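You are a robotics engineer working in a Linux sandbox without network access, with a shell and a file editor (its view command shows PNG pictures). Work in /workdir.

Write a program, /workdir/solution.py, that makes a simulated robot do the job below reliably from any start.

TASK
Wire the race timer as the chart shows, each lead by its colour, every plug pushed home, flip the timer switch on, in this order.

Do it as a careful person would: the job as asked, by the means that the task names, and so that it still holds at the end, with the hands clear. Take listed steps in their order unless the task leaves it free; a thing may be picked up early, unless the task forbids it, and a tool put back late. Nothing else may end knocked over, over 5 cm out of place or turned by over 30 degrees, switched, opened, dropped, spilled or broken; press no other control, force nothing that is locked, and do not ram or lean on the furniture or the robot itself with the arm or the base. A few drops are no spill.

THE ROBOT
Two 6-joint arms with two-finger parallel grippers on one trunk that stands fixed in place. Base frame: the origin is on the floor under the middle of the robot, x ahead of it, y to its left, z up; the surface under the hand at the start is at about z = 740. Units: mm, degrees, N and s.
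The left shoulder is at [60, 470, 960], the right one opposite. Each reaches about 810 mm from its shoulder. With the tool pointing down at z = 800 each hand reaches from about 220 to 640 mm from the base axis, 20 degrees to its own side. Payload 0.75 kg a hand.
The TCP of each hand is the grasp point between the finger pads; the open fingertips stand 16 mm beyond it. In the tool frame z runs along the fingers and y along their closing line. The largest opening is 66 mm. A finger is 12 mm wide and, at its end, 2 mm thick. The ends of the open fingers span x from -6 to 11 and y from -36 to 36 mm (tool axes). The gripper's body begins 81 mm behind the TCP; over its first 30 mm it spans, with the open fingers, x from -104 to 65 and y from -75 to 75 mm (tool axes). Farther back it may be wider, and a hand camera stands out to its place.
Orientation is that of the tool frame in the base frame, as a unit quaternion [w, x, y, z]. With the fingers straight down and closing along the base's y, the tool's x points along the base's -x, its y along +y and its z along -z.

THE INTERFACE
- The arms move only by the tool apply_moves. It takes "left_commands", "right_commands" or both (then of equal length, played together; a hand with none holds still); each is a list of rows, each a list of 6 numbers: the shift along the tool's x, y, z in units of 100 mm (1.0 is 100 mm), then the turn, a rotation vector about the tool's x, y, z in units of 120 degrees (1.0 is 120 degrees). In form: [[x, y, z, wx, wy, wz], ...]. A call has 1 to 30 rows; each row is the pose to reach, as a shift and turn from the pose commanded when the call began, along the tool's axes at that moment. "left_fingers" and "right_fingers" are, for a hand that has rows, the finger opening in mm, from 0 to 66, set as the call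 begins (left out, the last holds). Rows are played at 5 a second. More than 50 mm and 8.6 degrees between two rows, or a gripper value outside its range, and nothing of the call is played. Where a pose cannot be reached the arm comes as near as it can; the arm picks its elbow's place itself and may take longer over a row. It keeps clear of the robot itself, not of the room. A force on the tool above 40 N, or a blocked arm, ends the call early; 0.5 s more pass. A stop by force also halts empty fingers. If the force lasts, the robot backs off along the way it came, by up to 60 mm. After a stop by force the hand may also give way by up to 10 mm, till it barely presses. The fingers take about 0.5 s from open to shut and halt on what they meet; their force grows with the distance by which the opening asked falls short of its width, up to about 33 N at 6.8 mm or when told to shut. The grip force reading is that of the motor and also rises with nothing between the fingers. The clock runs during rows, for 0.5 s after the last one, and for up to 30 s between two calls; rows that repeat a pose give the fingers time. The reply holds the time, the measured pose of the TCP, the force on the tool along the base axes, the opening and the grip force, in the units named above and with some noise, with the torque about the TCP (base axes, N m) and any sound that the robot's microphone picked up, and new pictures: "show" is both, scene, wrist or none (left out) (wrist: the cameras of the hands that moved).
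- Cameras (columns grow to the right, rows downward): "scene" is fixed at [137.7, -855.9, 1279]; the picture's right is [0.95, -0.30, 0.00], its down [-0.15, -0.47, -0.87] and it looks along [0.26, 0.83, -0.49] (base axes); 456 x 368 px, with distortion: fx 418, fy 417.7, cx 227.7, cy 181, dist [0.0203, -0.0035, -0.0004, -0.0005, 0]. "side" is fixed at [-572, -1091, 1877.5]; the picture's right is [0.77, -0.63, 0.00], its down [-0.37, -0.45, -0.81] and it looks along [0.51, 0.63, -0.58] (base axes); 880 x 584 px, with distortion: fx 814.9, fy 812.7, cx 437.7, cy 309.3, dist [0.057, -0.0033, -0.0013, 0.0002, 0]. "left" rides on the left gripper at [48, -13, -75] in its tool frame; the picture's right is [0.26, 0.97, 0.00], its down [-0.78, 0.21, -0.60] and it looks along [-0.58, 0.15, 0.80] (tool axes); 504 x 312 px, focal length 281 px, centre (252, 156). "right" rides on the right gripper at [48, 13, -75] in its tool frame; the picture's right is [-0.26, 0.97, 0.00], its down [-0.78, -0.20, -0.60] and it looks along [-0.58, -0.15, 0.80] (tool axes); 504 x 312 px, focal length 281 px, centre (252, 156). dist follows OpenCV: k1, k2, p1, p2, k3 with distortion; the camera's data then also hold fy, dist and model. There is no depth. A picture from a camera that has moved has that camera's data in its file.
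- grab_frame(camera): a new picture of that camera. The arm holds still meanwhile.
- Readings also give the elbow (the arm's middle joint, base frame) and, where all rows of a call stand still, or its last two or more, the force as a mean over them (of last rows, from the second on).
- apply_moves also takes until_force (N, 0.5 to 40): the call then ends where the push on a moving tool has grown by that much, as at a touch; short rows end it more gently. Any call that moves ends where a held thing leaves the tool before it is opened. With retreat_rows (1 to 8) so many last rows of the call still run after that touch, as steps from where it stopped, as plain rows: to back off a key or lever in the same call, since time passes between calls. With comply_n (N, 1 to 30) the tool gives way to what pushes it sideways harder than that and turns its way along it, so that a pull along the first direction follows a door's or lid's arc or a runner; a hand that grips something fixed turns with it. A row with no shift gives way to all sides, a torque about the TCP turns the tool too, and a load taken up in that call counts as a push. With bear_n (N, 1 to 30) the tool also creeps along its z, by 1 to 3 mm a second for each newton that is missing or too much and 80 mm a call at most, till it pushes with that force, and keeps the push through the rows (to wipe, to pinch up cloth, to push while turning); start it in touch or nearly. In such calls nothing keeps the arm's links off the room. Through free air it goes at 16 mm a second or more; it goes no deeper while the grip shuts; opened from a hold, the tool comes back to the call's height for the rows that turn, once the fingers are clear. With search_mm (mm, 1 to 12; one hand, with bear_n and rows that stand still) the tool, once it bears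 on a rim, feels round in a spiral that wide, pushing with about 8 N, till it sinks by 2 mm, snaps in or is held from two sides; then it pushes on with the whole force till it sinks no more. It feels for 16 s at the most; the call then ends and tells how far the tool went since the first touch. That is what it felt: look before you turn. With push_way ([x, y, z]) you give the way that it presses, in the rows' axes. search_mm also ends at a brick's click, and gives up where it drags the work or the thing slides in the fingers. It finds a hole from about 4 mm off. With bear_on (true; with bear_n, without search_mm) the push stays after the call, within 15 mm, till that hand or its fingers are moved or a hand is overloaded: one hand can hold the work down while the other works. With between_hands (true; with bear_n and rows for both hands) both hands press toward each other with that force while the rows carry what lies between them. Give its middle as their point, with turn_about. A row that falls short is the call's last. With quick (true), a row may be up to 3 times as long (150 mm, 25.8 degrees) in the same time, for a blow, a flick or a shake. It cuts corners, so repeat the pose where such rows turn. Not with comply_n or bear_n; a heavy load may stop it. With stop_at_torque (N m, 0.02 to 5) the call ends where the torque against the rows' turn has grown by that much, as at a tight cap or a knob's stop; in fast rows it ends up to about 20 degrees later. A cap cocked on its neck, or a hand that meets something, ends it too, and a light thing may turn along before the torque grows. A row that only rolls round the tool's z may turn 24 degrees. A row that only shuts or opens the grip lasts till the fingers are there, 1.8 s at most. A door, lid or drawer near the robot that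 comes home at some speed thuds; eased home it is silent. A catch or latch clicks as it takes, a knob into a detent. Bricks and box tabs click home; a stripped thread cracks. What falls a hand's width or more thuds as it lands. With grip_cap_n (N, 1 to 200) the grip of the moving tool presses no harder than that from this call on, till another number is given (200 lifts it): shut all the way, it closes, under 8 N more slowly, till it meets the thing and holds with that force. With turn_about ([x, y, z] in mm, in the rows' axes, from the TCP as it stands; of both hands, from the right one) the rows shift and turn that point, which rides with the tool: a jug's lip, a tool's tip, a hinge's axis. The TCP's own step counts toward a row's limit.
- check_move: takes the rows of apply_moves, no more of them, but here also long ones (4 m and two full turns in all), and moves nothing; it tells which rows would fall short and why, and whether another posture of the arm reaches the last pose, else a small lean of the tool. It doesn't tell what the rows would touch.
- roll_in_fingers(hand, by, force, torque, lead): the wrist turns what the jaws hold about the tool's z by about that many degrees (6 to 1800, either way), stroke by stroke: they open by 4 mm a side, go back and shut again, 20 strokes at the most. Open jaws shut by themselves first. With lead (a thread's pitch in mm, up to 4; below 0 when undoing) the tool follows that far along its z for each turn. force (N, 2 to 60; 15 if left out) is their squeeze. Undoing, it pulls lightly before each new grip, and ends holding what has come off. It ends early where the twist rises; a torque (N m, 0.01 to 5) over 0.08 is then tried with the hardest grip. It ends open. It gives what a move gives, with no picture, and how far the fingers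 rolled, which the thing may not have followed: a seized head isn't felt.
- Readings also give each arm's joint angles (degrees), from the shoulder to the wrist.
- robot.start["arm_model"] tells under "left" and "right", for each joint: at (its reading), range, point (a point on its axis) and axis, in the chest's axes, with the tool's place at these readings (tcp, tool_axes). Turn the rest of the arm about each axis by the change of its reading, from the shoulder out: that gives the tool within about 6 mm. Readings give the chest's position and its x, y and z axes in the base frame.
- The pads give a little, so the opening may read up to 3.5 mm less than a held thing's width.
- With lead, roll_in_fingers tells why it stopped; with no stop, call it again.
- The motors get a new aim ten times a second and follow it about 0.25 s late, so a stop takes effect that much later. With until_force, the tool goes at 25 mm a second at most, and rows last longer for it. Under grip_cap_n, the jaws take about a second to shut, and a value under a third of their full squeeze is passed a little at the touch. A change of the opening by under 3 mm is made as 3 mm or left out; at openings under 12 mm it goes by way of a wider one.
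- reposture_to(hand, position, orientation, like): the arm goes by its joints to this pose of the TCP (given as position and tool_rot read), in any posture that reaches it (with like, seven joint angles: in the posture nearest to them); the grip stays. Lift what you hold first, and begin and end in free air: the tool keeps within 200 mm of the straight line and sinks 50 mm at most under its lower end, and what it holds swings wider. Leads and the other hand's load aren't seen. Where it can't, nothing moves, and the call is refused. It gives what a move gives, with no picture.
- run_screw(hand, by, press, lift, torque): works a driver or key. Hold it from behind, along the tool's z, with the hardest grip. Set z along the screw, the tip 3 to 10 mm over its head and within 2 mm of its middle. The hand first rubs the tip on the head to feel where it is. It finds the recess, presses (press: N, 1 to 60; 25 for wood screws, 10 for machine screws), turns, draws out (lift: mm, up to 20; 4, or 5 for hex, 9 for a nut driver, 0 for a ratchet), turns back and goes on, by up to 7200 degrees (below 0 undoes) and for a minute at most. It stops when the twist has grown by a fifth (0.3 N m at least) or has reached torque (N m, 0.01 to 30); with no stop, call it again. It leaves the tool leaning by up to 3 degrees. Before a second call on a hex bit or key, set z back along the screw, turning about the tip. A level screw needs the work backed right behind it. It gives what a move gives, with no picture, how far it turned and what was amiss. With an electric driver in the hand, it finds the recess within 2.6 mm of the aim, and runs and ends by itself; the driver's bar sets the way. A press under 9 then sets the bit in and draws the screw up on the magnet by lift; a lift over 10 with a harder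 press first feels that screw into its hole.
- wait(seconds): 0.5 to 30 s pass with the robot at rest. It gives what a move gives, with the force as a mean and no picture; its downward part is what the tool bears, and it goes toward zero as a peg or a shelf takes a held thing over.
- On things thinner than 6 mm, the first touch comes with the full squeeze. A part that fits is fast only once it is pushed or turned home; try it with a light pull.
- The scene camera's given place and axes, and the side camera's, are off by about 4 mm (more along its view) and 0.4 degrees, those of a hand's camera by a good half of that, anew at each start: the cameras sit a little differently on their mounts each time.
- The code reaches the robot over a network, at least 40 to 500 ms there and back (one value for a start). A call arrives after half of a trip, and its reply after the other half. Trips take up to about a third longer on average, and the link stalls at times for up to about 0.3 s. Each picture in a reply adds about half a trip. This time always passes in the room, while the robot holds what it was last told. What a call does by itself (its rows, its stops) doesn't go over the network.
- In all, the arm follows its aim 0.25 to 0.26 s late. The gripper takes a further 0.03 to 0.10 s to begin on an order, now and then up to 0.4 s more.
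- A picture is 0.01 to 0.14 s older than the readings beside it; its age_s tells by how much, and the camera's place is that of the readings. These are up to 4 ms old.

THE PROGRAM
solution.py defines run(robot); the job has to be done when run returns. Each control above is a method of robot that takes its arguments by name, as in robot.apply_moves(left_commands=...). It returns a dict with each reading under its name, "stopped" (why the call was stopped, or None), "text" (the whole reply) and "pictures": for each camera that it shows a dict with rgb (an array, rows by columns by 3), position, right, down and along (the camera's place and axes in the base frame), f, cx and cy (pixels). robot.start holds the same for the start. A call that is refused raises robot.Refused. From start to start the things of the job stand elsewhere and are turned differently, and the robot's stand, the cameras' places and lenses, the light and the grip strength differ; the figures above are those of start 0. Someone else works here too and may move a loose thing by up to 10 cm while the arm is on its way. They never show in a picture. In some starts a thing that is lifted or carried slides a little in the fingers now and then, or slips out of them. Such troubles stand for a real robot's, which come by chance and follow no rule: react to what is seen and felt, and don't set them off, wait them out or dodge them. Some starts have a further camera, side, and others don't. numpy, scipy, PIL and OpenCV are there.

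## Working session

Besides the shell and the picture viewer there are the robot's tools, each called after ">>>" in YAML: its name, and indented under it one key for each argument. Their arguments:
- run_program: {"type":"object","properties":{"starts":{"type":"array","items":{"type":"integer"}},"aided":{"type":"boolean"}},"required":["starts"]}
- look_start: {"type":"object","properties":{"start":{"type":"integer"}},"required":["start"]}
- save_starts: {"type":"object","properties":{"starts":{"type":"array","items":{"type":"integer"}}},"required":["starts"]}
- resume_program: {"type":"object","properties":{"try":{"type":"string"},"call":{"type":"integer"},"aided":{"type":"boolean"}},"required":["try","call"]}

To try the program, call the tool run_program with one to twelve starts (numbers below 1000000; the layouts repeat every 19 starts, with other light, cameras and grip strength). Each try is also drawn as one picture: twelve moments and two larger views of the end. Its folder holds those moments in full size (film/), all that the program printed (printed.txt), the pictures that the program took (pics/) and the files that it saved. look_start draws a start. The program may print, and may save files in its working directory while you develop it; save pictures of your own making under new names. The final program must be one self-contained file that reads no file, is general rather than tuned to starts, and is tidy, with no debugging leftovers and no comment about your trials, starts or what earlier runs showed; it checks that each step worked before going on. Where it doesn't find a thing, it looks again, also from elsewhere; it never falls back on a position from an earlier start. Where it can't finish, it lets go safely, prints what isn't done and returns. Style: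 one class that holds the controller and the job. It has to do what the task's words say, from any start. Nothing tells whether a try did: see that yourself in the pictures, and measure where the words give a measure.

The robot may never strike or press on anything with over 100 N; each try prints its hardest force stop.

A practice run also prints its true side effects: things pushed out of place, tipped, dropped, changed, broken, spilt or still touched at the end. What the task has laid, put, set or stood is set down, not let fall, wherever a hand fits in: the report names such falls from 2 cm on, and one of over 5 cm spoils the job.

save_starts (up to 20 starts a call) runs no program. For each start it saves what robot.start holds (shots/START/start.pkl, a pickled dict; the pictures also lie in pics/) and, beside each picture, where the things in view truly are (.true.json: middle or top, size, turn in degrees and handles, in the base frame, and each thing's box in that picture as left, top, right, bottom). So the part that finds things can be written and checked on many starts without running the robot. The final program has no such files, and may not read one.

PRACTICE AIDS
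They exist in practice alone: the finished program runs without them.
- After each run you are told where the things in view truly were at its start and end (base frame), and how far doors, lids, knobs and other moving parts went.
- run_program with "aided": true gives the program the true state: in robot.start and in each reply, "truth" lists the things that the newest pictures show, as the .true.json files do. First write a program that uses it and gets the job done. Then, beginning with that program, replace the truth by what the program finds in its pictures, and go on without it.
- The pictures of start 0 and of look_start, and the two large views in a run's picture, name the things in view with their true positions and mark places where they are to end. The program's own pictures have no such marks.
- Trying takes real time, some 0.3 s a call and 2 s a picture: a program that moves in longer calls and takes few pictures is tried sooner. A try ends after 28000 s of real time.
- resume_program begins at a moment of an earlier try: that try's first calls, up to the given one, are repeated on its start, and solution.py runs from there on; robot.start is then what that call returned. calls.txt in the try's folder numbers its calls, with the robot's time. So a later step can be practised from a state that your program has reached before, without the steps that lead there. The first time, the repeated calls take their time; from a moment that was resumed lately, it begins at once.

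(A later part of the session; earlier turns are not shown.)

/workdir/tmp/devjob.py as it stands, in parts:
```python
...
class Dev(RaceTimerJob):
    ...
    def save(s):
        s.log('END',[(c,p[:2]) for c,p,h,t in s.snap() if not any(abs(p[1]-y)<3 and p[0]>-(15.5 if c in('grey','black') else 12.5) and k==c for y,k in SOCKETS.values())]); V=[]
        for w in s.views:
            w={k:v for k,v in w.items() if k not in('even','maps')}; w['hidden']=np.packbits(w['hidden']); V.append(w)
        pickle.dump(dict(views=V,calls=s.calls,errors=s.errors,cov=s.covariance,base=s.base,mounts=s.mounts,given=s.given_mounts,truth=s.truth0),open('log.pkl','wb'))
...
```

>>> run_program:
  starts: [113,114,115,116,117,118,119,120,121,122,123,124]

```text
start 113: the program ran to its end; ended at 1016 s after 472 calls; force stops 0; side effects: none; picture: runs/032_start113/film.png
truly, at the start (base frame, mm): red lead middle [352.0, 278.0, 743.0]; red plug middle [300.0, 484.0, 746.0], turned 9.0 degrees; red plug middle [409.0, 72.0, 746.0], turned -166.0 degrees; black lead middle [302.0, -123.0, 745.0]; black plug middle [243.0, 1.0, 746.0], turned 20.0 degrees; black plug middle [385.0, -229.0, 747.0], turned -134.0 degrees; grey lead middle [322.0, 291.0, 745.0]; grey plug middle [346.0, 424.0, 747.0], turned -14.0 degrees; grey plug middle [307.0, 155.0, 746.0], turned 175.0 degrees; blue lead middle [331.0, -195.0, 743.0]; blue plug middle [287.0, 14.0, 746.0], turned 12.0 degrees; blue plug middle [377.0, -404.0, 746.0], turned -165.0 degrees; yellow lead middle [428.0, 81.0, 743.0]; yellow plug middle [437.0, 279.0, 746.0], turned -2.0 degrees; yellow plug middle [420.0, -118.0, 746.0], turned 178.0 degrees; timer switch middle [528.0, -12.0, 816.0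], slid to 0.0 (shut 0.0, open 15.0)
truly, at the end (base frame, mm): red lead middle [381.0, -98.0, 759.0]; red plug middle [469.0, 35.0, 780.0], turned -90.0 degrees; red plug middle [469.0, -240.0, 780.0], turned -90.0 degrees; black lead middle [397.0, 154.0, 762.0]; black plug middle [467.0, 115.0, 780.0], turned -90.0 degrees; black plug middle [467.0, 210.0, 780.0], turned -90.0 degrees; grey lead middle [395.0, -85.0, 768.0]; grey plug middle [466.0, -45.0, 781.0], turned -90.0 degrees; grey plug middle [466.0, -140.0, 781.0], turned -90.0 degrees; blue lead middle [382.0, -147.0, 757.0]; blue plug middle [468.0, -280.0, 780.0], turned -90.0 degrees; blue plug middle [469.0, -5.0, 780.0], turned -89.0 degrees; yellow lead middle [381.0, 194.0, 759.0]; yellow plug middle [469.0, 75.0, 780.0], turned -90.0 degrees; yellow plug middle [469.0, 305.0, 780.0], turned -90.0 degrees; timer switch middle [528.0, -28.0, 816.0], slid to 15.0 (shut 0.0, open 15.0)
truly, parts that move: timer switch slides from 0 (shut) to 15 (open) mm: 0 at the start, 0 to 15 on the way, 15 at the end
All leads are plugged in and the timer is on.

start 114: the program ran to its end; ended at 965 s after 469 calls; force stops 0; side effects: none; picture: runs/032_start114/film.png
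truly, at the start (base frame, mm): red lead middle [329.0, 181.0, 743.0]; red plug middle [295.0, 392.0, 746.0], turned 9.0 degrees; red plug middle [363.0, -31.0, 746.0], turned -171.0 degrees; black lead middle [333.0, -224.0, 743.0]; black plug middle [285.0, -96.0, 746.0], turned 20.0 degrees; black plug middle [381.0, -352.0, 746.0], turned -160.0 degrees; grey lead middle [387.0, 379.0, 743.0]; grey plug middle [346.0, 509.0, 746.0], turned 18.0 degrees; grey plug middle [428.0, 249.0, 746.0], turned -162.0 degrees; blue lead middle [414.0, -219.0, 743.0]; blue plug middle [422.0, -5.0, 746.0], turned -2.0 degrees; blue plug middle [405.0, -432.0, 746.0], turned 179.0 degrees; yellow lead middle [399.0, -70.0, 743.0]; yellow plug middle [409.0, 128.0, 746.0], turned -2.0 degrees; yellow plug middle [366.0, -265.0, 746.0], turned 164.0 degrees; timer switch middle [528.0, -12.0, 816.0], slid to 0.0 (shut 0.0, open 15.0)
truly, at the end (base frame, mm): red lead middle [381.0, -98.0, 759.0]; red plug middle [469.0, -240.0, 780.0], turned -90.0 degrees; red plug middle [469.0, 35.0, 780.0], turned -90.0 degrees; black lead middle [397.0, 156.0, 763.0]; black plug middle [466.0, 115.0, 780.0], turned -91.0 degrees; black plug middle [466.0, 210.0, 781.0], turned -91.0 degrees; grey lead middle [395.0, -84.0, 768.0]; grey plug middle [466.0, -45.0, 780.0], turned -90.0 degrees; grey plug middle [466.0, -140.0, 780.0], turned -90.0 degrees; blue lead middle [382.0, -147.0, 758.0]; blue plug middle [469.0, -5.0, 780.0], turned -89.0 degrees; blue plug middle [469.0, -280.0, 780.0], turned -90.0 degrees; yellow lead middle [380.0, 195.0, 759.0]; yellow plug middle [469.0, 75.0, 780.0], turned -91.0 degrees; yellow plug middle [468.0, 305.0, 780.0], turned -90.0 degrees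; timer switch middle [528.0, -27.0, 816.0], slid to 15.0 (shut 0.0, open 15.0)
truly, parts that move: timer switch slides from 0 (shut) to 15 (open) mm: 0 at the start, 0 to 15 on the way, 15 at the end
All leads are plugged in and the timer is on.

start 115: the program ran to its end; ended at 1006 s after 480 calls; force stops 0; side effects: none; picture: runs/032_start115/film.png
truly, at the start (base frame, mm): red lead middle [385.0, 140.0, 743.0]; red plug middle [346.0, 351.0, 746.0], turned 10.0 degrees; red plug middle [424.0, -70.0, 746.0], turned -170.0 degrees; black lead middle [347.0, -184.0, 745.0]; black plug middle [378.0, -50.0, 746.0], turned -18.0 degrees; black plug middle [339.0, -319.0, 746.0], turned -179.0 degrees; grey lead middle [513.0, 275.0, 743.0]; grey plug middle [546.0, 408.0, 746.0], turned -14.0 degrees; grey plug middle [480.0, 143.0, 746.0], turned 166.0 degrees; blue lead middle [347.0, -200.0, 743.0]; blue plug middle [286.0, 4.0, 746.0], turned 20.0 degrees; blue plug middle [398.0, -408.0, 746.0], turned -165.0 degrees; yellow lead middle [475.0, 86.0, 743.0]; yellow plug middle [460.0, 284.0, 746.0], turned 4.0 degrees; yellow plug middle [490.0, -113.0, 746.0], turned -176.0 degrees; timer switch middle [578.0, -62.0, 816.0], slid to 0.0 (shut 0.0, open 15.0)
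truly, at the end (base frame, mm): red lead middle [430.0, -148.0, 759.0]; red plug middle [519.0, -290.0, 780.0], turned -90.0 degrees; red plug middle [519.0, -15.0, 780.0], turned -89.0 degrees; black lead middle [446.0, 105.0, 762.0]; black plug middle [516.0, 65.0, 780.0], turned -91.0 degrees; black plug middle [517.0, 160.0, 780.0], turned -91.0 degrees; grey lead middle [444.0, -135.0, 769.0]; grey plug middle [516.0, -95.0, 780.0], turned -90.0 degrees; grey plug middle [516.0, -190.0, 781.0], turned -89.0 degrees; blue lead middle [431.0, -197.0, 758.0]; blue plug middle [519.0, -55.0, 780.0], turned -89.0 degrees; blue plug middle [519.0, -330.0, 780.0], turned -91.0 degrees; yellow lead middle [431.0, 144.0, 759.0]; yellow plug middle [519.0, 25.0, 780.0], turned -90.0 degrees; yellow plug middle [519.0, 255.0, 780.0], turned -90.0 degrees; timer switch middle [578.0, -78.0, 816.0], slid to 15.0 (shut 0.0, open 15.0)
truly, parts that move: timer switch slides from 0 (shut) to 15 (open) mm: 0 at the start, 0 to 15 on the way, 15 at the end
Setback: the blue plug sits too far forward or back in the fingers
All leads are plugged in and the timer is on.

start 116: the program ran to its end; ended at 974 s after 479 calls; force stops 0; side effects: none; picture: runs/032_start116/film.png
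truly, at the start (base frame, mm): red lead middle [349.0, 79.0, 743.0]; red plug middle [283.0, 283.0, 746.0], turned 18.0 degrees; red plug middle [414.0, -125.0, 746.0], turned -162.0 degrees; black lead middle [328.0, -317.0, 743.0]; black plug middle [350.0, -182.0, 746.0], turned -9.0 degrees; black plug middle [306.0, -452.0, 746.0], turned 171.0 degrees; grey lead middle [404.0, 224.0, 743.0]; grey plug middle [439.0, 356.0, 746.0], turned -10.0 degrees; grey plug middle [392.0, 87.0, 746.0], turned 170.0 degrees; blue lead middle [465.0, -308.0, 743.0]; blue plug middle [463.0, -94.0, 746.0], turned 1.0 degrees; blue plug middle [468.0, -522.0, 746.0], turned -179.0 degrees; yellow lead middle [433.0, -32.0, 743.0]; yellow plug middle [402.0, 165.0, 746.0], turned 9.0 degrees; yellow plug middle [464.0, -228.0, 746.0], turned -171.0 degrees; timer switch middle [578.0, -62.0, 816.0], slid to 0.0 (shut 0.0, open 15.0)
truly, at the end (base frame, mm): red lead middle [430.0, -149.0, 759.0]; red plug middle [519.0, -290.0, 780.0], turned -90.0 degrees; red plug middle [519.0, -15.0, 780.0], turned -89.0 degrees; black lead middle [448.0, 104.0, 762.0]; black plug middle [517.0, 160.0, 780.0], turned -90.0 degrees; black plug middle [517.0, 65.0, 780.0], turned -90.0 degrees; grey lead middle [443.0, -140.0, 769.0]; grey plug middle [516.0, -190.0, 781.0], turned -89.0 degrees; grey plug middle [516.0, -95.0, 781.0], turned -90.0 degrees; blue lead middle [431.0, -197.0, 758.0]; blue plug middle [518.0, -55.0, 780.0], turned -89.0 degrees; blue plug middle [519.0, -330.0, 780.0], turned -90.0 degrees; yellow lead middle [432.0, 144.0, 756.0]; yellow plug middle [519.0, 255.0, 780.0], turned -91.0 degrees; yellow plug middle [519.0, 25.0, 780.0], turned -90.0 degrees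; timer switch middle [578.0, -78.0, 816.0], slid to 15.0 (shut 0.0, open 15.0)
truly, parts that move: timer switch slides from 0 (shut) to 15 (open) mm: 0 at the start, 0 to 15 on the way, 15 at the end
All leads are plugged in and the timer is on.

start 117: the program ran to its end; ended at 1599 s after 756 calls; force stops 0; side effects: none; picture: runs/032_start117/film.png
truly, at the start (base frame, mm): red lead middle [321.0, 150.0, 743.0]; red plug middle [287.0, 360.0, 746.0], turned 5.0 degrees; red plug middle [363.0, -58.0, 746.0], turned -169.0 degrees; black lead middle [263.0, -133.0, 743.0]; black plug middle [248.0, 3.0, 746.0], turned 6.0 degrees; black plug middle [278.0, -269.0, 746.0], turned -174.0 degrees; grey lead middle [354.0, 353.0, 743.0]; grey plug middle [387.0, 484.0, 746.0], turned -16.0 degrees; grey plug middle [320.0, 221.0, 746.0], turned 164.0 degrees; blue lead middle [313.0, -215.0, 743.0]; blue plug middle [326.0, -1.0, 746.0], turned -3.0 degrees; blue plug middle [300.0, -428.0, 746.0], turned 177.0 degrees; yellow lead middle [446.0, -89.0, 743.0]; yellow plug middle [442.0, 109.0, 746.0], turned 1.0 degrees; yellow plug middle [451.0, -288.0, 746.0], turned -179.0 degrees; timer switch middle [528.0, -12.0, 816.0], slid to 0.0 (shut 0.0, open 15.0)
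truly, at the end (base frame, mm): red lead middle [381.0, -98.0, 759.0]; red plug middle [469.0, -240.0, 780.0], turned -90.0 degrees; red plug middle [469.0, 35.0, 780.0], turned -90.0 degrees; black lead middle [397.0, 151.0, 764.0]; black plug middle [467.0, 115.0, 780.0], turned -91.0 degrees; black plug middle [466.0, 210.0, 779.0], turned -178.0 degrees; grey lead middle [395.0, -86.0, 766.0]; grey plug middle [466.0, -140.0, 781.0], turned -90.0 degrees; grey plug middle [466.0, -45.0, 780.0], turned -90.0 degrees; blue lead middle [381.0, -148.0, 759.0]; blue plug middle [469.0, -5.0, 780.0], turned -89.0 degrees; blue plug middle [469.0, -280.0, 780.0], turned -90.0 degrees; yellow lead middle [381.0, 194.0, 758.0]; yellow plug middle [469.0, 75.0, 780.0], turned -90.0 degrees; yellow plug middle [469.0, 305.0, 780.0], turned -90.0 degrees; timer switch middle [528.0, -28.0, 816.0], slid to 15.0 (shut 0.0, open 15.0)
truly, parts that move: timer switch slides from 0 (shut) to 15 (open) mm: 0 at the start, 0 to 15 on the way, 15 at the end
Setback: the grey plug is not where it was seen
Setback: the black plug is not where it was seen
Setback: the fingers shut to 16.7 mm on the black plug
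Setback: the fingers shut to 16.4 mm on the black plug
Setback: the fingers shut to 16.3 mm on the black plug
All leads are plugged in and the timer is on.

start 118: the program ran to its end; ended at 1092 s after 498 calls; force stops 0; side effects: none; picture: runs/032_start118/film.png
truly, at the start (base frame, mm): red lead middle [264.0, 196.0, 743.0]; red plug middle [296.0, 407.0, 746.0], turned -9.0 degrees; red plug middle [232.0, -16.0, 746.0], turned 171.0 degrees; black lead middle [338.0, -265.0, 743.0]; black plug middle [276.0, -143.0, 746.0], turned 27.0 degrees; black plug middle [399.0, -387.0, 746.0], turned -153.0 degrees; grey lead middle [381.0, 355.0, 743.0]; grey plug middle [331.0, 482.0, 746.0], turned 21.0 degrees; grey plug middle [430.0, 227.0, 746.0], turned -159.0 degrees; blue lead middle [395.0, -156.0, 743.0]; blue plug middle [448.0, 52.0, 746.0], turned -15.0 degrees; blue plug middle [341.0, -363.0, 747.0], turned 165.0 degrees; yellow lead middle [375.0, 62.0, 743.0]; yellow plug middle [361.0, 260.0, 746.0], turned 5.0 degrees; yellow plug middle [376.0, -135.0, 746.0], turned 176.0 degrees; timer switch middle [528.0, -12.0, 816.0], slid to 0.0 (shut 0.0, open 15.0)
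truly, at the end (base frame, mm): red lead middle [381.0, -99.0, 759.0]; red plug middle [469.0, -240.0, 780.0], turned -90.0 degrees; red plug middle [469.0, 35.0, 780.0], turned -90.0 degrees; black lead middle [397.0, 155.0, 762.0]; black plug middle [466.0, 115.0, 780.0], turned -91.0 degrees; black plug middle [467.0, 210.0, 780.0], turned -90.0 degrees; grey lead middle [394.0, -85.0, 767.0]; grey plug middle [466.0, -140.0, 780.0], turned -89.0 degrees; grey plug middle [466.0, -45.0, 780.0], turned -90.0 degrees; blue lead middle [382.0, -147.0, 758.0]; blue plug middle [469.0, -5.0, 780.0], turned -89.0 degrees; blue plug middle [469.0, -280.0, 780.0], turned -90.0 degrees; yellow lead middle [381.0, 195.0, 757.0]; yellow plug middle [469.0, 305.0, 780.0], turned -90.0 degrees; yellow plug middle [469.0, 75.0, 780.0], turned -90.0 degrees; timer switch middle [528.0, -28.0, 816.0], slid to 15.0 (shut 0.0, open 15.0)
truly, parts that move: timer switch slides from 0 (shut) to 15 (open) mm: 0 at the start, 0 to 15 on the way, 15 at the end
All leads are plugged in and the timer is on.

start 119: the program ran to its end; ended at 1069 s after 512 calls; force stops 0; side effects: none; picture: runs/032_start119/film.png
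truly, at the start (base frame, mm): red lead middle [331.0, 268.0, 743.0]; red plug middle [305.0, 480.0, 746.0], turned 6.0 degrees; red plug middle [356.0, 56.0, 746.0], turned -174.0 degrees; black lead middle [240.0, -244.0, 743.0]; black plug middle [243.0, -107.0, 746.0], turned -1.0 degrees; black plug middle [238.0, -381.0, 746.0], turned 179.0 degrees; grey lead middle [333.0, 355.0, 745.0]; grey plug middle [356.0, 489.0, 746.0], turned -12.0 degrees; grey plug middle [316.0, 219.0, 747.0], turned 175.0 degrees; blue lead middle [391.0, -124.0, 744.0]; blue plug middle [400.0, 77.0, 746.0], turned 17.0 degrees; blue plug middle [351.0, -327.0, 746.0], turned 178.0 degrees; yellow lead middle [381.0, -60.0, 743.0]; yellow plug middle [363.0, 138.0, 746.0], turned 5.0 degrees; yellow plug middle [399.0, -258.0, 746.0], turned -176.0 degrees; timer switch middle [528.0, -12.0, 816.0], slid to 0.0 (shut 0.0, open 15.0)
truly, at the end (base frame, mm): red lead middle [381.0, -99.0, 758.0]; red plug middle [469.0, -240.0, 780.0], turned -90.0 degrees; red plug middle [469.0, 35.0, 780.0], turned -90.0 degrees; black lead middle [397.0, 155.0, 763.0]; black plug middle [466.0, 115.0, 780.0], turned -91.0 degrees; grey lead middle [395.0, -85.0, 766.0]; grey plug middle [466.0, -140.0, 781.0], turned -89.0 degrees; grey plug middle [466.0, -45.0, 780.0], turned -90.0 degrees; blue lead middle [382.0, -147.0, 757.0]; blue plug middle [469.0, -280.0, 780.0], turned -90.0 degrees; blue plug middle [469.0, -5.0, 780.0], turned -89.0 degrees; yellow lead middle [381.0, 195.0, 758.0]; yellow plug middle [469.0, 305.0, 780.0], turned -90.0 degrees; yellow plug middle [469.0, 75.0, 780.0], turned -90.0 degrees; timer switch middle [528.0, -28.0, 816.0], slid to 15.0 (shut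 0.0, open 15.0)
truly, parts that move: timer switch slides from 0 (shut) to 15 (open) mm: 0 at the start, 0 to 15 on the way, 15 at the end
All leads are plugged in and the timer is on.

start 120: the program ran to its end; ended at 1050 s after 506 calls; force stops 0; side effects: none; picture: runs/032_start120/film.png
truly, at the start (base frame, mm): red lead middle [417.0, 41.0, 744.0]; red plug middle [402.0, 253.0, 746.0], turned 0.0 degrees; red plug middle [426.0, -170.0, 746.0], turned 178.0 degrees; black lead middle [398.0, -296.0, 743.0]; black plug middle [346.0, -170.0, 746.0], turned 22.0 degrees; black plug middle [450.0, -423.0, 746.0], turned -158.0 degrees; grey lead middle [432.0, 254.0, 743.0]; grey plug middle [378.0, 380.0, 746.0], turned 23.0 degrees; grey plug middle [486.0, 129.0, 746.0], turned -157.0 degrees; blue lead middle [362.0, -181.0, 743.0]; blue plug middle [381.0, 32.0, 746.0], turned -5.0 degrees; blue plug middle [342.0, -394.0, 746.0], turned 175.0 degrees; yellow lead middle [449.0, -58.0, 744.0]; yellow plug middle [444.0, 119.0, 747.0], turned -24.0 degrees; yellow plug middle [494.0, -241.0, 746.0], turned -180.0 degrees; timer switch middle [578.0, -62.0, 816.0], slid to 0.0 (shut 0.0, open 15.0)
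truly, at the end (base frame, mm): red lead middle [431.0, -149.0, 757.0]; red plug middle [519.0, -15.0, 780.0], turned -89.0 degrees; red plug middle [519.0, -290.0, 780.0], turned -90.0 degrees; black lead middle [448.0, 104.0, 762.0]; black plug middle [517.0, 160.0, 780.0], turned -91.0 degrees; black plug middle [516.0, 65.0, 781.0], turned -91.0 degrees; grey lead middle [444.0, -135.0, 768.0]; grey plug middle [516.0, -190.0, 780.0], turned -89.0 degrees; grey plug middle [516.0, -95.0, 780.0], turned -90.0 degrees; blue lead middle [432.0, -197.0, 757.0]; blue plug middle [519.0, -330.0, 780.0], turned -90.0 degrees; blue plug middle [519.0, -55.0, 780.0], turned -90.0 degrees; yellow lead middle [432.0, 145.0, 757.0]; yellow plug middle [519.0, 255.0, 780.0], turned -90.0 degrees; yellow plug middle [519.0, 25.0, 780.0], turned -90.0 degrees; timer switch middle [578.0, -78.0, 816.0], slid to 15.0 (shut 0.0, open 15.0)
truly, parts that move: timer switch slides from 0 (shut) to 15 (open) mm: 0 at the start, 0 to 15 on the way, 15 at the end
All leads are plugged in and the timer is on.

start 121: the program ran to its end; ended at 1133 s after 490 calls; force stops 0; side effects: none; picture: runs/032_start121/film.png
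truly, at the start (base frame, mm): red lead middle [315.0, 231.0, 743.0]; red plug middle [345.0, 443.0, 746.0], turned -8.0 degrees; red plug middle [284.0, 20.0, 746.0], turned 172.0 degrees; black lead middle [332.0, -295.0, 743.0]; black plug middle [297.0, -163.0, 746.0], turned 15.0 degrees; black plug middle [366.0, -428.0, 746.0], turned -165.0 degrees; grey lead middle [450.0, 118.0, 743.0]; grey plug middle [457.0, 254.0, 746.0], turned -3.0 degrees; grey plug middle [443.0, -19.0, 746.0], turned 177.0 degrees; blue lead middle [423.0, -169.0, 743.0]; blue plug middle [413.0, 45.0, 746.0], turned 2.0 degrees; blue plug middle [428.0, -383.0, 746.0], turned -178.0 degrees; yellow lead middle [383.0, 7.0, 743.0]; yellow plug middle [357.0, 204.0, 746.0], turned 7.0 degrees; yellow plug middle [408.0, -191.0, 746.0], turned -174.0 degrees; timer switch middle [528.0, -112.0, 816.0], slid to 0.0 (shut 0.0, open 15.0)
truly, at the end (base frame, mm): red lead middle [381.0, -199.0, 758.0]; red plug middle [469.0, -340.0, 780.0], turned -90.0 degrees; red plug middle [469.0, -65.0, 780.0], turned -89.0 degrees; black lead middle [398.0, 54.0, 763.0]; black plug middle [467.0, 110.0, 780.0], turned -90.0 degrees; black plug middle [466.0, 15.0, 781.0], turned -90.0 degrees; grey lead middle [395.0, -185.0, 769.0]; grey plug middle [466.0, -145.0, 780.0], turned -90.0 degrees; grey plug middle [466.0, -240.0, 781.0], turned -89.0 degrees; blue lead middle [382.0, -247.0, 757.0]; blue plug middle [469.0, -380.0, 780.0], turned -90.0 degrees; blue plug middle [469.0, -105.0, 780.0], turned -89.0 degrees; yellow lead middle [381.0, 95.0, 759.0]; yellow plug middle [469.0, -25.0, 780.0], turned -90.0 degrees; yellow plug middle [469.0, 205.0, 780.0], turned -90.0 degrees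; timer switch middle [528.0, -128.0, 816.0], slid to 15.0 (shut 0.0, open 15.0)
truly, parts that move: timer switch slides from 0 (shut) to 15 (open) mm: 0 at the start, 0 to 15 on the way, 15 at the end
Setback: the red plug sits too far forward or back in the fingers
All leads are plugged in and the timer is on.

start 122: the program ran to its end; ended at 1057 s after 477 calls; force stops 0; side effects: none; picture: runs/032_start122/film.png
truly, at the start (base frame, mm): red lead middle [378.0, 340.0, 743.0]; red plug middle [402.0, 553.0, 746.0], turned -7.0 degrees; red plug middle [353.0, 128.0, 746.0], turned 173.0 degrees; black lead middle [297.0, -142.0, 743.0]; black plug middle [301.0, -6.0, 746.0], turned -2.0 degrees; black plug middle [293.0, -279.0, 746.0], turned 178.0 degrees; grey lead middle [413.0, 299.0, 743.0]; grey plug middle [397.0, 435.0, 746.0], turned 7.0 degrees; grey plug middle [429.0, 163.0, 746.0], turned -173.0 degrees; blue lead middle [363.0, -133.0, 743.0]; blue plug middle [313.0, 75.0, 746.0], turned 13.0 degrees; blue plug middle [412.0, -341.0, 746.0], turned -167.0 degrees; yellow lead middle [408.0, 69.0, 743.0]; yellow plug middle [394.0, 268.0, 746.0], turned 4.0 degrees; yellow plug middle [423.0, -129.0, 746.0], turned -176.0 degrees; timer switch middle [528.0, -12.0, 816.0], slid to 0.0 (shut 0.0, open 15.0)
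truly, at the end (base frame, mm): red lead middle [381.0, -98.0, 758.0]; red plug middle [469.0, -240.0, 780.0], turned -90.0 degrees; red plug middle [469.0, 35.0, 780.0], turned -91.0 degrees; black lead middle [397.0, 156.0, 760.0]; black plug middle [466.0, 210.0, 780.0], turned -91.0 degrees; black plug middle [466.0, 115.0, 780.0], turned -91.0 degrees; grey lead middle [395.0, -84.0, 768.0]; grey plug middle [466.0, -45.0, 780.0], turned -90.0 degrees; grey plug middle [466.0, -140.0, 781.0], turned -90.0 degrees; blue lead middle [382.0, -147.0, 758.0]; blue plug middle [469.0, -5.0, 780.0], turned -89.0 degrees; blue plug middle [469.0, -280.0, 780.0], turned -90.0 degrees; yellow lead middle [381.0, 195.0, 758.0]; yellow plug middle [468.0, 305.0, 780.0], turned -90.0 degrees; yellow plug middle [469.0, 75.0, 780.0], turned -90.0 degrees; timer switch middle [528.0, -27.0, 816.0], slid to 15.0 (shut 0.0, open 15.0)
truly, parts that move: timer switch slides from 0 (shut) to 15 (open) mm: 0 at the start, 0 to 15 on the way, 15 at the end
All leads are plugged in and the timer is on.

start 123: the program ran to its end; ended at 970 s after 479 calls; force stops 0; side effects: none; picture: runs/032_start123/film.png
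truly, at the start (base frame, mm): red lead middle [341.0, 312.0, 743.0]; red plug middle [326.0, 525.0, 746.0], turned 4.0 degrees; red plug middle [355.0, 98.0, 746.0], turned -176.0 degrees; black lead middle [290.0, -277.0, 743.0]; black plug middle [296.0, -140.0, 746.0], turned -2.0 degrees; black plug middle [285.0, -414.0, 746.0], turned 178.0 degrees; grey lead middle [422.0, 281.0, 743.0]; grey plug middle [434.0, 417.0, 746.0], turned -5.0 degrees; grey plug middle [408.0, 145.0, 746.0], turned 175.0 degrees; blue lead middle [403.0, -175.0, 743.0]; blue plug middle [346.0, 31.0, 746.0], turned 15.0 degrees; blue plug middle [458.0, -382.0, 746.0], turned -164.0 degrees; yellow lead middle [432.0, -72.0, 743.0]; yellow plug middle [455.0, 125.0, 746.0], turned -4.0 degrees; yellow plug middle [392.0, -266.0, 747.0], turned 163.0 degrees; timer switch middle [528.0, -12.0, 816.0], slid to 0.0 (shut 0.0, open 15.0)
truly, at the end (base frame, mm): red lead middle [381.0, -97.0, 759.0]; red plug middle [469.0, 35.0, 780.0], turned -90.0 degrees; red plug middle [469.0, -240.0, 780.0], turned -90.0 degrees; black lead middle [398.0, 154.0, 763.0]; black plug middle [467.0, 210.0, 780.0], turned -91.0 degrees; black plug middle [466.0, 115.0, 781.0], turned -90.0 degrees; grey lead middle [395.0, -85.0, 768.0]; grey plug middle [466.0, -45.0, 780.0], turned -90.0 degrees; grey plug middle [466.0, -140.0, 780.0], turned -89.0 degrees; blue lead middle [381.0, -147.0, 757.0]; blue plug middle [469.0, -280.0, 780.0], turned -90.0 degrees; blue plug middle [468.0, -5.0, 780.0], turned -89.0 degrees; yellow lead middle [381.0, 195.0, 759.0]; yellow plug middle [469.0, 75.0, 780.0], turned -90.0 degrees; yellow plug middle [469.0, 305.0, 780.0], turned -90.0 degrees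; timer switch middle [528.0, -28.0, 816.0], slid to 15.0 (shut 0.0, open 15.0)
truly, parts that move: timer switch slides from 0 (shut) to 15 (open) mm: 0 at the start, 0 to 15 on the way, 15 at the end
All leads are plugged in and the timer is on.

start 124: the program ran to its end; ended at 992 s after 424 calls; force stops 0; side effects: none; picture: runs/032_start124/film.png
truly, at the start (base frame, mm): red lead middle [266.0, 211.0, 743.0]; red plug middle [248.0, 425.0, 746.0], turned 5.0 degrees; red plug middle [283.0, -2.0, 746.0], turned -175.0 degrees; black lead middle [239.0, -243.0, 743.0]; black plug middle [241.0, -106.0, 746.0], turned -1.0 degrees; black plug middle [238.0, -380.0, 746.0], turned 179.0 degrees; grey lead middle [335.0, 335.0, 743.0]; grey plug middle [334.0, 471.0, 746.0], turned 0.0 degrees; grey plug middle [336.0, 198.0, 746.0], turned -180.0 degrees; blue lead middle [413.0, -117.0, 743.0]; blue plug middle [397.0, 97.0, 746.0], turned 4.0 degrees; blue plug middle [428.0, -330.0, 746.0], turned -176.0 degrees; yellow lead middle [366.0, -61.0, 743.0]; yellow plug middle [328.0, 134.0, 746.0], turned 11.0 degrees; yellow plug middle [405.0, -256.0, 746.0], turned -169.0 degrees; timer switch middle [528.0, -12.0, 816.0], slid to 0.0 (shut 0.0, open 15.0)
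truly, at the end (base frame, mm): red lead middle [381.0, -98.0, 759.0]; red plug middle [469.0, 35.0, 780.0], turned -90.0 degrees; red plug middle [469.0, -240.0, 780.0], turned -90.0 degrees; black lead middle [397.0, 154.0, 763.0]; black plug middle [467.0, 210.0, 780.0], turned -91.0 degrees; black plug middle [466.0, 115.0, 781.0], turned -90.0 degrees; grey lead middle [394.0, -86.0, 766.0]; grey plug middle [466.0, -140.0, 781.0], turned -89.0 degrees; grey plug middle [466.0, -45.0, 780.0], turned -90.0 degrees; blue lead middle [381.0, -147.0, 757.0]; blue plug middle [469.0, -280.0, 780.0], turned -90.0 degrees; blue plug middle [469.0, -5.0, 780.0], turned -89.0 degrees; yellow lead middle [381.0, 195.0, 757.0]; yellow plug middle [469.0, 305.0, 780.0], turned -90.0 degrees; yellow plug middle [469.0, 75.0, 780.0], turned -91.0 degrees; timer switch middle [528.0, -28.0, 816.0], slid to 15.0 (shut 0.0, open 15.0)
truly, parts that move: timer switch slides from 0 (shut) to 15 (open) mm: 0 at the start, 0 to 15 on the way, 15 at the end
All leads are plugged in and the timer is on.
```

View /workdir/runs/032_start117/film.png

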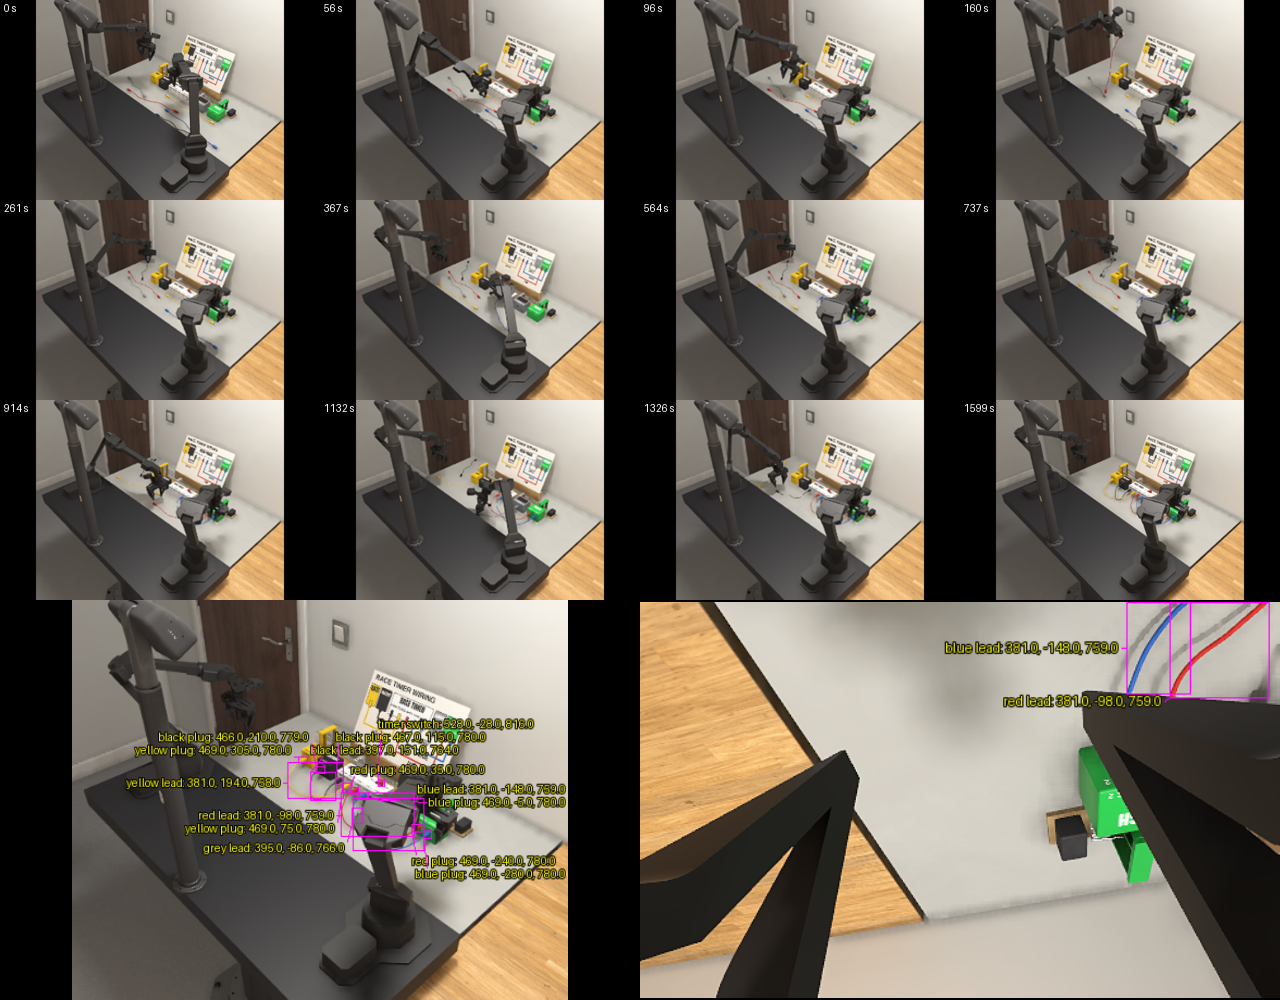

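```bash
cd /workdir; cp solution.py old/solution_032.py; ls runs/032_start117 runs/032_start117/film; ls runs/032_start117/pics | wc -l; ls runs/032_start117/pics | tail -8; ls runs/032_start119/pics | tail -32 | tr '\n' ' '; du -sh runs; df -h /workdir | tail -1
```

```text
runs/032_start117:
calls.txt
film
film.png
pics
printed.txt
solution.py

runs/032_start117/film:
00_0s.png
01_56s.png
02_96s.png
03_160s.png
04_261s.png
05_367s.png
06_564s.png
07_737s.png
08_914s.png
09_1132s.png
10_1326s.png
11_1599s.png
414
801_right.json
801_right.png
803_right.json
803_right.png
805_right.json
805_right.png
818_right.json
818_right.png
509_left.json 509_left.png 515_left.json 515_left.png 518_left.json 518_left.png 522_left.json 522_left.png 531_left.json 531_left.png 533_left.json 533_left.png 535_left.json 535_left.png 537_left.json 537_left.png 539_left.json 539_left.png 541_left.json 541_left.png 544_right.json 544_right.png 546_right.json 546_right.png 549_right.json 549_right.png 551_right.json 551_right.png 553_right.json 553_right.png 566_right.json 566_right.png 11G	runs
/dev/vda        252G   12G   70G  15% /
```

```bash
cd /workdir; cat > tmp/pv.py <<'E'
# pictures of a run: RUN:n,n,...  (numbers as in pics/), or RUN:-k for the k-th from the end
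import sys,glob,cv2,numpy as np
from PIL import Image
ims=[]; cols=3; scale=1
for a in sys.argv[1:]:
    if a.startswith('c'): cols=int(a[1:]); continue
    if a.startswith('s'): scale=float(a[1:]); continue
    run,idx=a.split(':'); F=sorted(glob.glob(f'/workdir/runs/{run}/pics/*_left.png')+glob.glob(f'/workdir/runs/{run}/pics/*_right.png'),key=lambda f:int(f.split('/')[-1].split('_')[0]))
    N=[int(f.split('/')[-1].split('_')[0]) for f in F]
    for i in idx.split(','):
        if '..' in i: lo,hi=map(int,i.split('..')); sel=[f for f,n in zip(F,N) if lo<=n<=hi]
        else: sel=[F[int(i)] if int(i)<0 else F[N.index(int(i))]]
        for f in sel:
            im=(255*(np.array(Image.open(f).convert('RGB'))/255.)**.7).astype(np.uint8)[::-1,::-1].copy(); im=cv2.resize(im,None,fx=scale,fy=scale,interpolation=cv2.INTER_AREA); cv2.putText(im,run[-3:]+' '+f.split('/')[-1][:-4],(2,14),0,.5,(0,255,0)); ims.append(im)
while len(ims)%cols and len(ims)>cols: ims.append(ims[0]*0)
Image.fromarray(np.vstack([np.hstack(ims[i:i+cols]) for i in range(0,len(ims),cols)])).save('/workdir/tmp/z.png')
E
python tmp/pv.py 032_start117:-11,-10,-9 032_start119:-11,-10,-9; cp tmp/z.png tmp/z1.png; ls runs/032_start117/pics/*.png | xargs -n1 basename | sed 's/_left.png/l/;s/_right.png/r/' | tr '\n' ' '; head -3 runs/032_start117/calls.txt; cat runs/032_start117/pics/801_right.json | cut -c1-400 | head -30 | tr -d '\n '
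```

```text
000l 000r 000_scene.png 000_side.png 002l 005r 007l 010l 012l 015l 017l 020l 022l 025l 027l 030l 032l 035l 037l 040l 042l 045l 047l 050l 052l 055l 057l 060l 063l 065l 067l 070l 072l 076r 079r 081r 084r 086r 089r 091r 093r 096r 100l 102l 108l 123l 125l 128l 130l 132l 139l 142l 144l 146l 152l 165l 167l 170l 172l 177l 191l 193l 197r 199r 204r 208r 210r 214r 224r 227r 229r 234r 237r 240r 244r 256l 258l 264l 276l 278l 280l 282l 285l 290l 302l 304l 306l 308l 311l 313l 318l 330l 332l 334l 336l 343l 345l 347l 349l 354l 366l 368l 370l 372l 375l 377l 382l 394l 396l 398l 400l 405l 418l 420l 423r 425r 430r 434r 438r 448l 450l 452l 458l 470l 472l 475l 477l 482l 485l 489l 500l 502l 507l 518l 520l 522l 526r 528r 530r 532r 535l 537l 539l 541l 544r 547l 549l 552r 554r 560r 563r 567r 577l 579l 582r 585r 590r 593r 597r 607l 609l 615l 626l 628l 630l 632l 637l 645l 649l 658l 660l 662l 672l 675l 677l 687l 689l 691l 701l 703l 705l 710l 714l 719l 729l 731l 736l 744l 748l 758l 760l 762l 767l 770l 774l 783l 786l 788l 790l 792l 794l 797r 799r 801r 803r 805r 818r 1 3.0 s apply_moves
2 3.2 s grab_frame
3 6.1 s apply_moves
{"position":[371.4,-231.2,898.3],"right":[0.3034,0.9468,0.1068],"down":[0.557,-0.2672,0.7863],"along":[0.7731,-0.1792,-0.6085],"f":281.4,"cx":252.0,"cy":156.0,"age_s":0.019}
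```

View /workdir/tmp/z1.png

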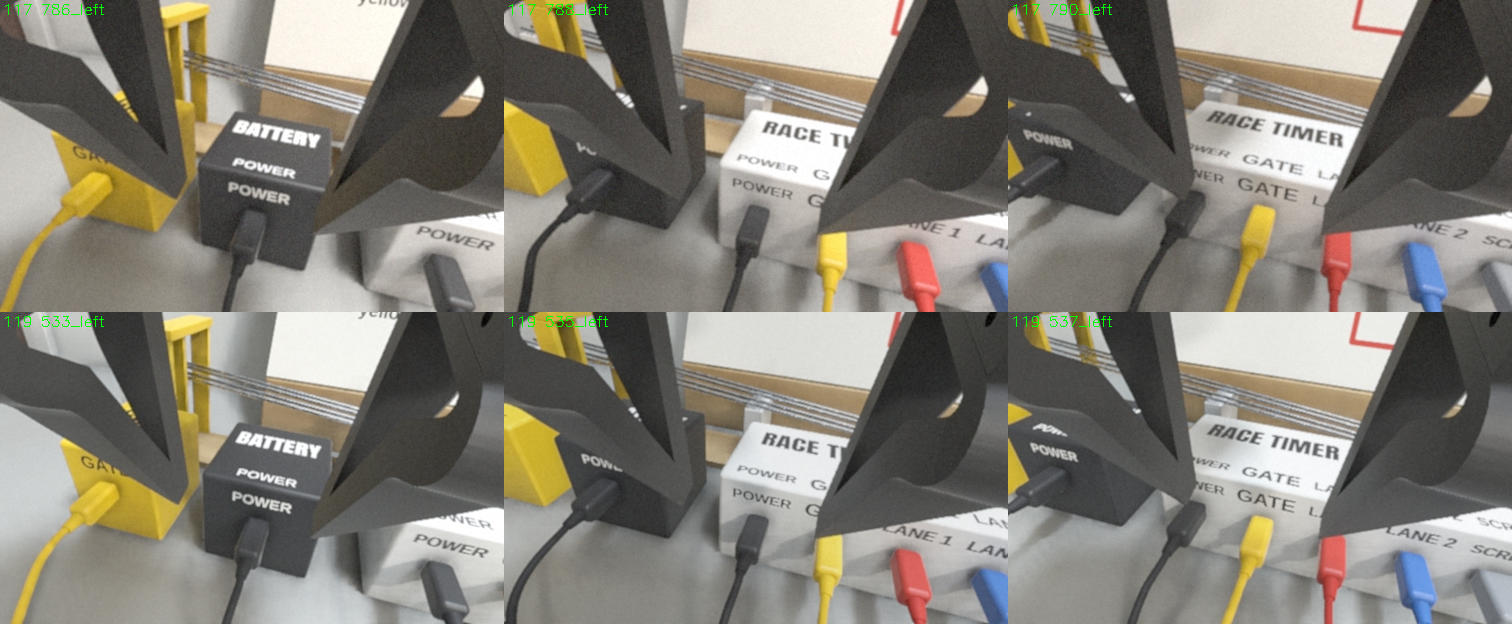

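```bash
cd /workdir; python tmp/pv.py 032_start117:658,660,662,675,677,689,691,703,705,710,526,535
```

```text
(no output)
```

View /workdir/tmp/z.png

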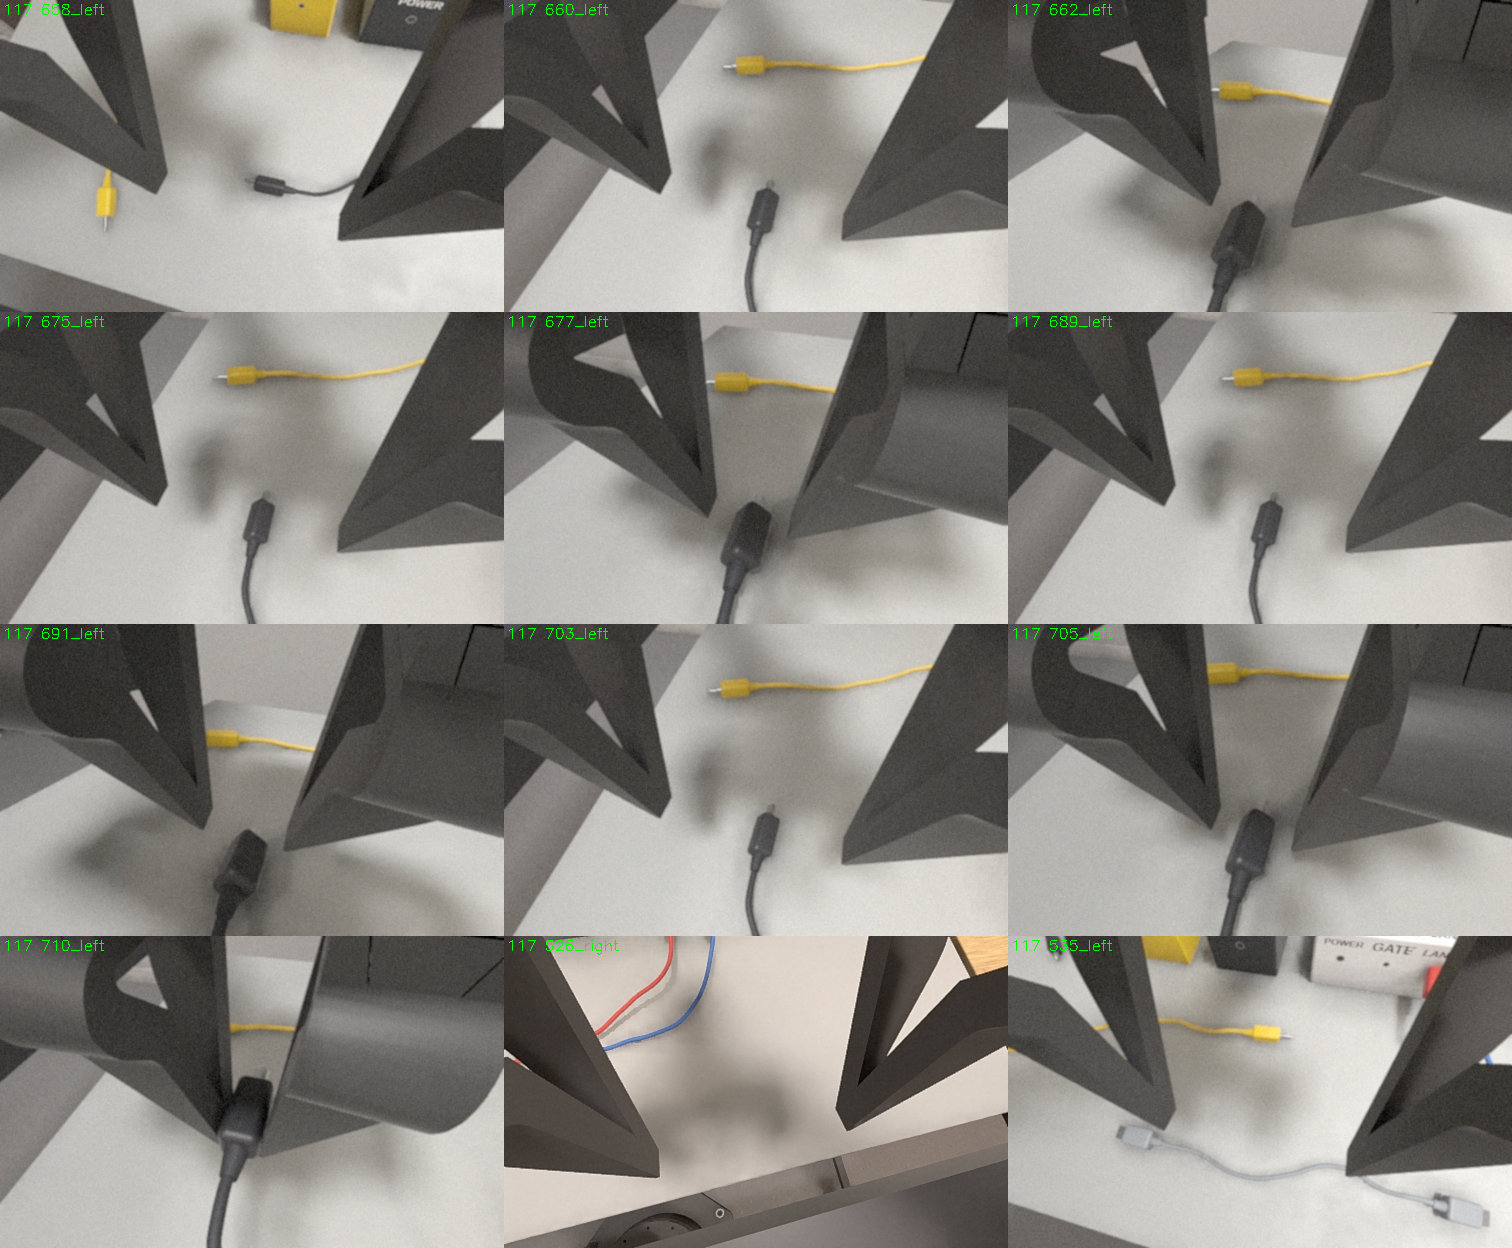

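```bash
cd /workdir; for r in 025 026 027 028 029; do echo "== $r $(ls -d runs/${r}_* | wc -l)"; cat runs/${r}_*/trace.txt 2>/dev/null | grep -o "SETBACK.*" | sed -E 's/(red|blue|yellow|black)/J/; s/[0-9]+\.[0-9]//; s/in the .* socket//' | sort | uniq -c | sort -rn | head -12; done; cat runs/0*/trace.txt | grep -o "stopped .*" | sed -E 's/[0-9]+//g' | sort | uniq -c | sort -rn | head; grep -h "SETBACK the fingers shut" runs/02*/trace.txt | cut -d']' -f2 | sort | uniq -c | sort -rn | head -30
```

```text
== 025 1
== 026 1
== 027 1
== 028 12
      1 SETBACK the left arm was stopped near its goal
      1 SETBACK the grey plug did not go home 
      1 SETBACK the fingers shut to  mm on the grey plug
      1 SETBACK the J plug sits too far forward or back in the fingers
      1 SETBACK the J plug did not go home 
== 029 11
      1 SETBACK the J plug sits too far forward or back in the fingers
     12 stopped near its goal
      8 stopped in row  (left hand): the force on the tool passed its limit at  N (the reading
      7 stopped in row  (right hand): the arm was blocked; the commanded pose is now the measured
      6 stopped in row  (right hand): the force on the tool passed its limit at  N (the reading
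      4 stopped on its way
      2 stopped in row  (left hand): the force on the tool passed its limit at  N (the readings
      2 stopped in row  (left hand): the arm was blocked; the commanded pose is now the measured 
      2 stopped in row  (left hand): the arm was blocked; the commanded pose is now the measured
      1 stopped in row  (right hand): the force on the tool passed its limit at  N (the readin
      6    SETBACK the fingers shut to 17.0 mm on the black plug
      3    SETBACK the fingers shut to 16.8 mm on the black plug
      1    SETBACK the fingers shut to 2.6 mm on the black plug
      1    SETBACK the fingers shut to 17.4 mm on the blue plug
      1    SETBACK the fingers shut to 17.2 mm on the blue plug
      1    SETBACK the fingers shut to 1.9 mm on the yellow plug
      1    SETBACK the fingers shut to 0.0 mm on the grey plug
```

```bash
cd /workdir; cat tmp/sim.py | head -80; cat tmp/roll.sh
```

```text
# offline planner rollouts
from t16 import *
import core,os,random
def make(s):
    O,L=layout(s); j=RaceTimerJob.__new__(RaceTimerJob); st=pickle.load(open(f'/workdir/shots/{s}/start.pkl','rb'))
    j.shoulders={h:np.add(st['arm_model'][h]['point'][1],st['chest position']) for h in HANDS}; j.base=pose(-O); j.errors=np.zeros(64)
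    j.filled=set(); j.failures=[]; j.cords={}; j.ends={}; j.hand='left'; j.cut={}; j.layings=dict.fromkeys(PLUGS,0)
    r=random.Random(s+int(os.environ.get('SEED',0))*100); j.moved_at={c:r.random() for c in PLUGS}; j.t=1; j.tried={}
    for c,P in L.items():
        S=[]
        for (p,h),(q,_) in zip(P,P[::-1]):
            d=bearing((p-q)[:2]); S.append(np.r_[p[:2],wrap(d+(h-d+90)%180-90)])
        j.cords[c]=curved_cord(*S,LENGTHS[c])
    return j
def see(j):
    for c,cord in j.cords.items():
        j.ends[c]=[dict(colour=c,pose=spot_pose(s),quality=1,crowding=3*float(sum(ramp(distance_from(resample(k,60),s[:2]),18,8) for o,k in j.cords.items() if o!=c)),**({'socket':1} if any(SOCKETS[n][1]==c and np.hypot(s[0]+13,s[1]-SOCKETS[n][0])<15 for n in j.filled) else {})) for s in end_spots(cord)]
def pic(j,m=None,text=''):
    im=canvas()
    for c,cord in j.cords.items():
        cv2.polylines(im,[np.array([px(p) for p in cord])],False,BG[c],1,cv2.LINE_AA)
        for s in end_spots(cord): cv2.line(im,px(s[:2]-13*toward(s[2])),px(s[:2]+15*toward(s[2])),BG[c],4)
    cv2.putText(im,text,(150,20),0,.4,(0,0,0)); return im
def rollout(s,ims=None):
    j=make(s); out=[]; tot=0; t0=time.time()
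    for n in range(int(os.environ.get("N",26))):
        if not j.waiting(): break
        see(j); m=j.next_move()
        if m is None: out.append('STUCK'); break
        c=m['plug']['colour']; lane=m['lane']; near=''
        if lane is not None:
            g={o:distance_from(resample(k,60),m['cord']).min() for o,k in j.cords.items() if o!=c and j.empty_sockets(o)}
            near=''.join(f"!{o[:3]}{d:.0f}" for o,d in g.items() if d<35); j.layings[c]+=1
        tot+=m['cost']; t=f"{c[0].upper() if c!='black' else 'K'}{'' if lane is None else '(%d,%d,%d)'%tuple(lane)}{'>' if m['socket'] else '~'}{m['cost']:.0f}{near}"; out.append(t)
        j.t+=1; j.moved_at[c]=j.t
        if m['socket']:
            j.filled.add(m['socket']); j.cords[c]=drawn_cord(m['cord'],m['socket'])
            if not j.empty_sockets(c): j.cords[c]=curved_cord(*[spot_of(home_pose(n)) for n in SOCKETS if SOCKETS[n][1]==c],LENGTHS[c])
        elif lane is None: j.cords[c]=curved_cord(end_spots(m['cord'])[1],m['spot'],LENGTHS[c])
        else: j.cords[c]=m['cord']
        if ims is not None and (not m['socket'] or j.empty_sockets(c)): ims.append(pic(j,m,f"{s}: {t} {m['hand'][0]}{m['tilt']}"))
    print(s,len(out),'%.0f'%tot,'%.0fs'%(time.time()-t0)," ".join(o for o in out if not re.fullmatch(r".>[0-2]",o)),flush=True)
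if __name__=='__main__':
    a=sys.argv[1:]; ims=[]
    for s in map(int,a): ims.append(pic(make(s),None,str(s))); rollout(s,ims)
    if len(a)<4: sheet(ims,3)
#!/bin/bash
export OMP_NUM_THREADS=1 OPENBLAS_NUM_THREADS=1; cd /workdir/tmp
(python sim.py 0 1 2 3 4 5 6 7 8 9 > s1.txt &  python sim.py 10 11 12 13 14 15 16 17 18 > s2.txt; wait); cat s1.txt s2.txt | sed 's/ G(-195,-[135]0,-90)~[456]/ G*/; s/ K(-1[0-9]*,[0-9]*,[78]0)~[789] / K~ /; s/ K(-145,1*[17]0,-90)>[23]/ K*/; s/ Y(-195,-[135]0,-90)>[234]/ Y*/; s/ B(-1[24][05],-[357]0,90)>[123]/ B*/; s/ R(-1[79][05],-*[1357]0,-90)~[4-9]/ R*/g; s/ Y([12][0-9][0-9],[45][0-9]0,-*1*0)~/ Ybay/;s/ K([0-9]*,-[45][0-9]0,-*[0-9]*0)~/ Kbay/'
```

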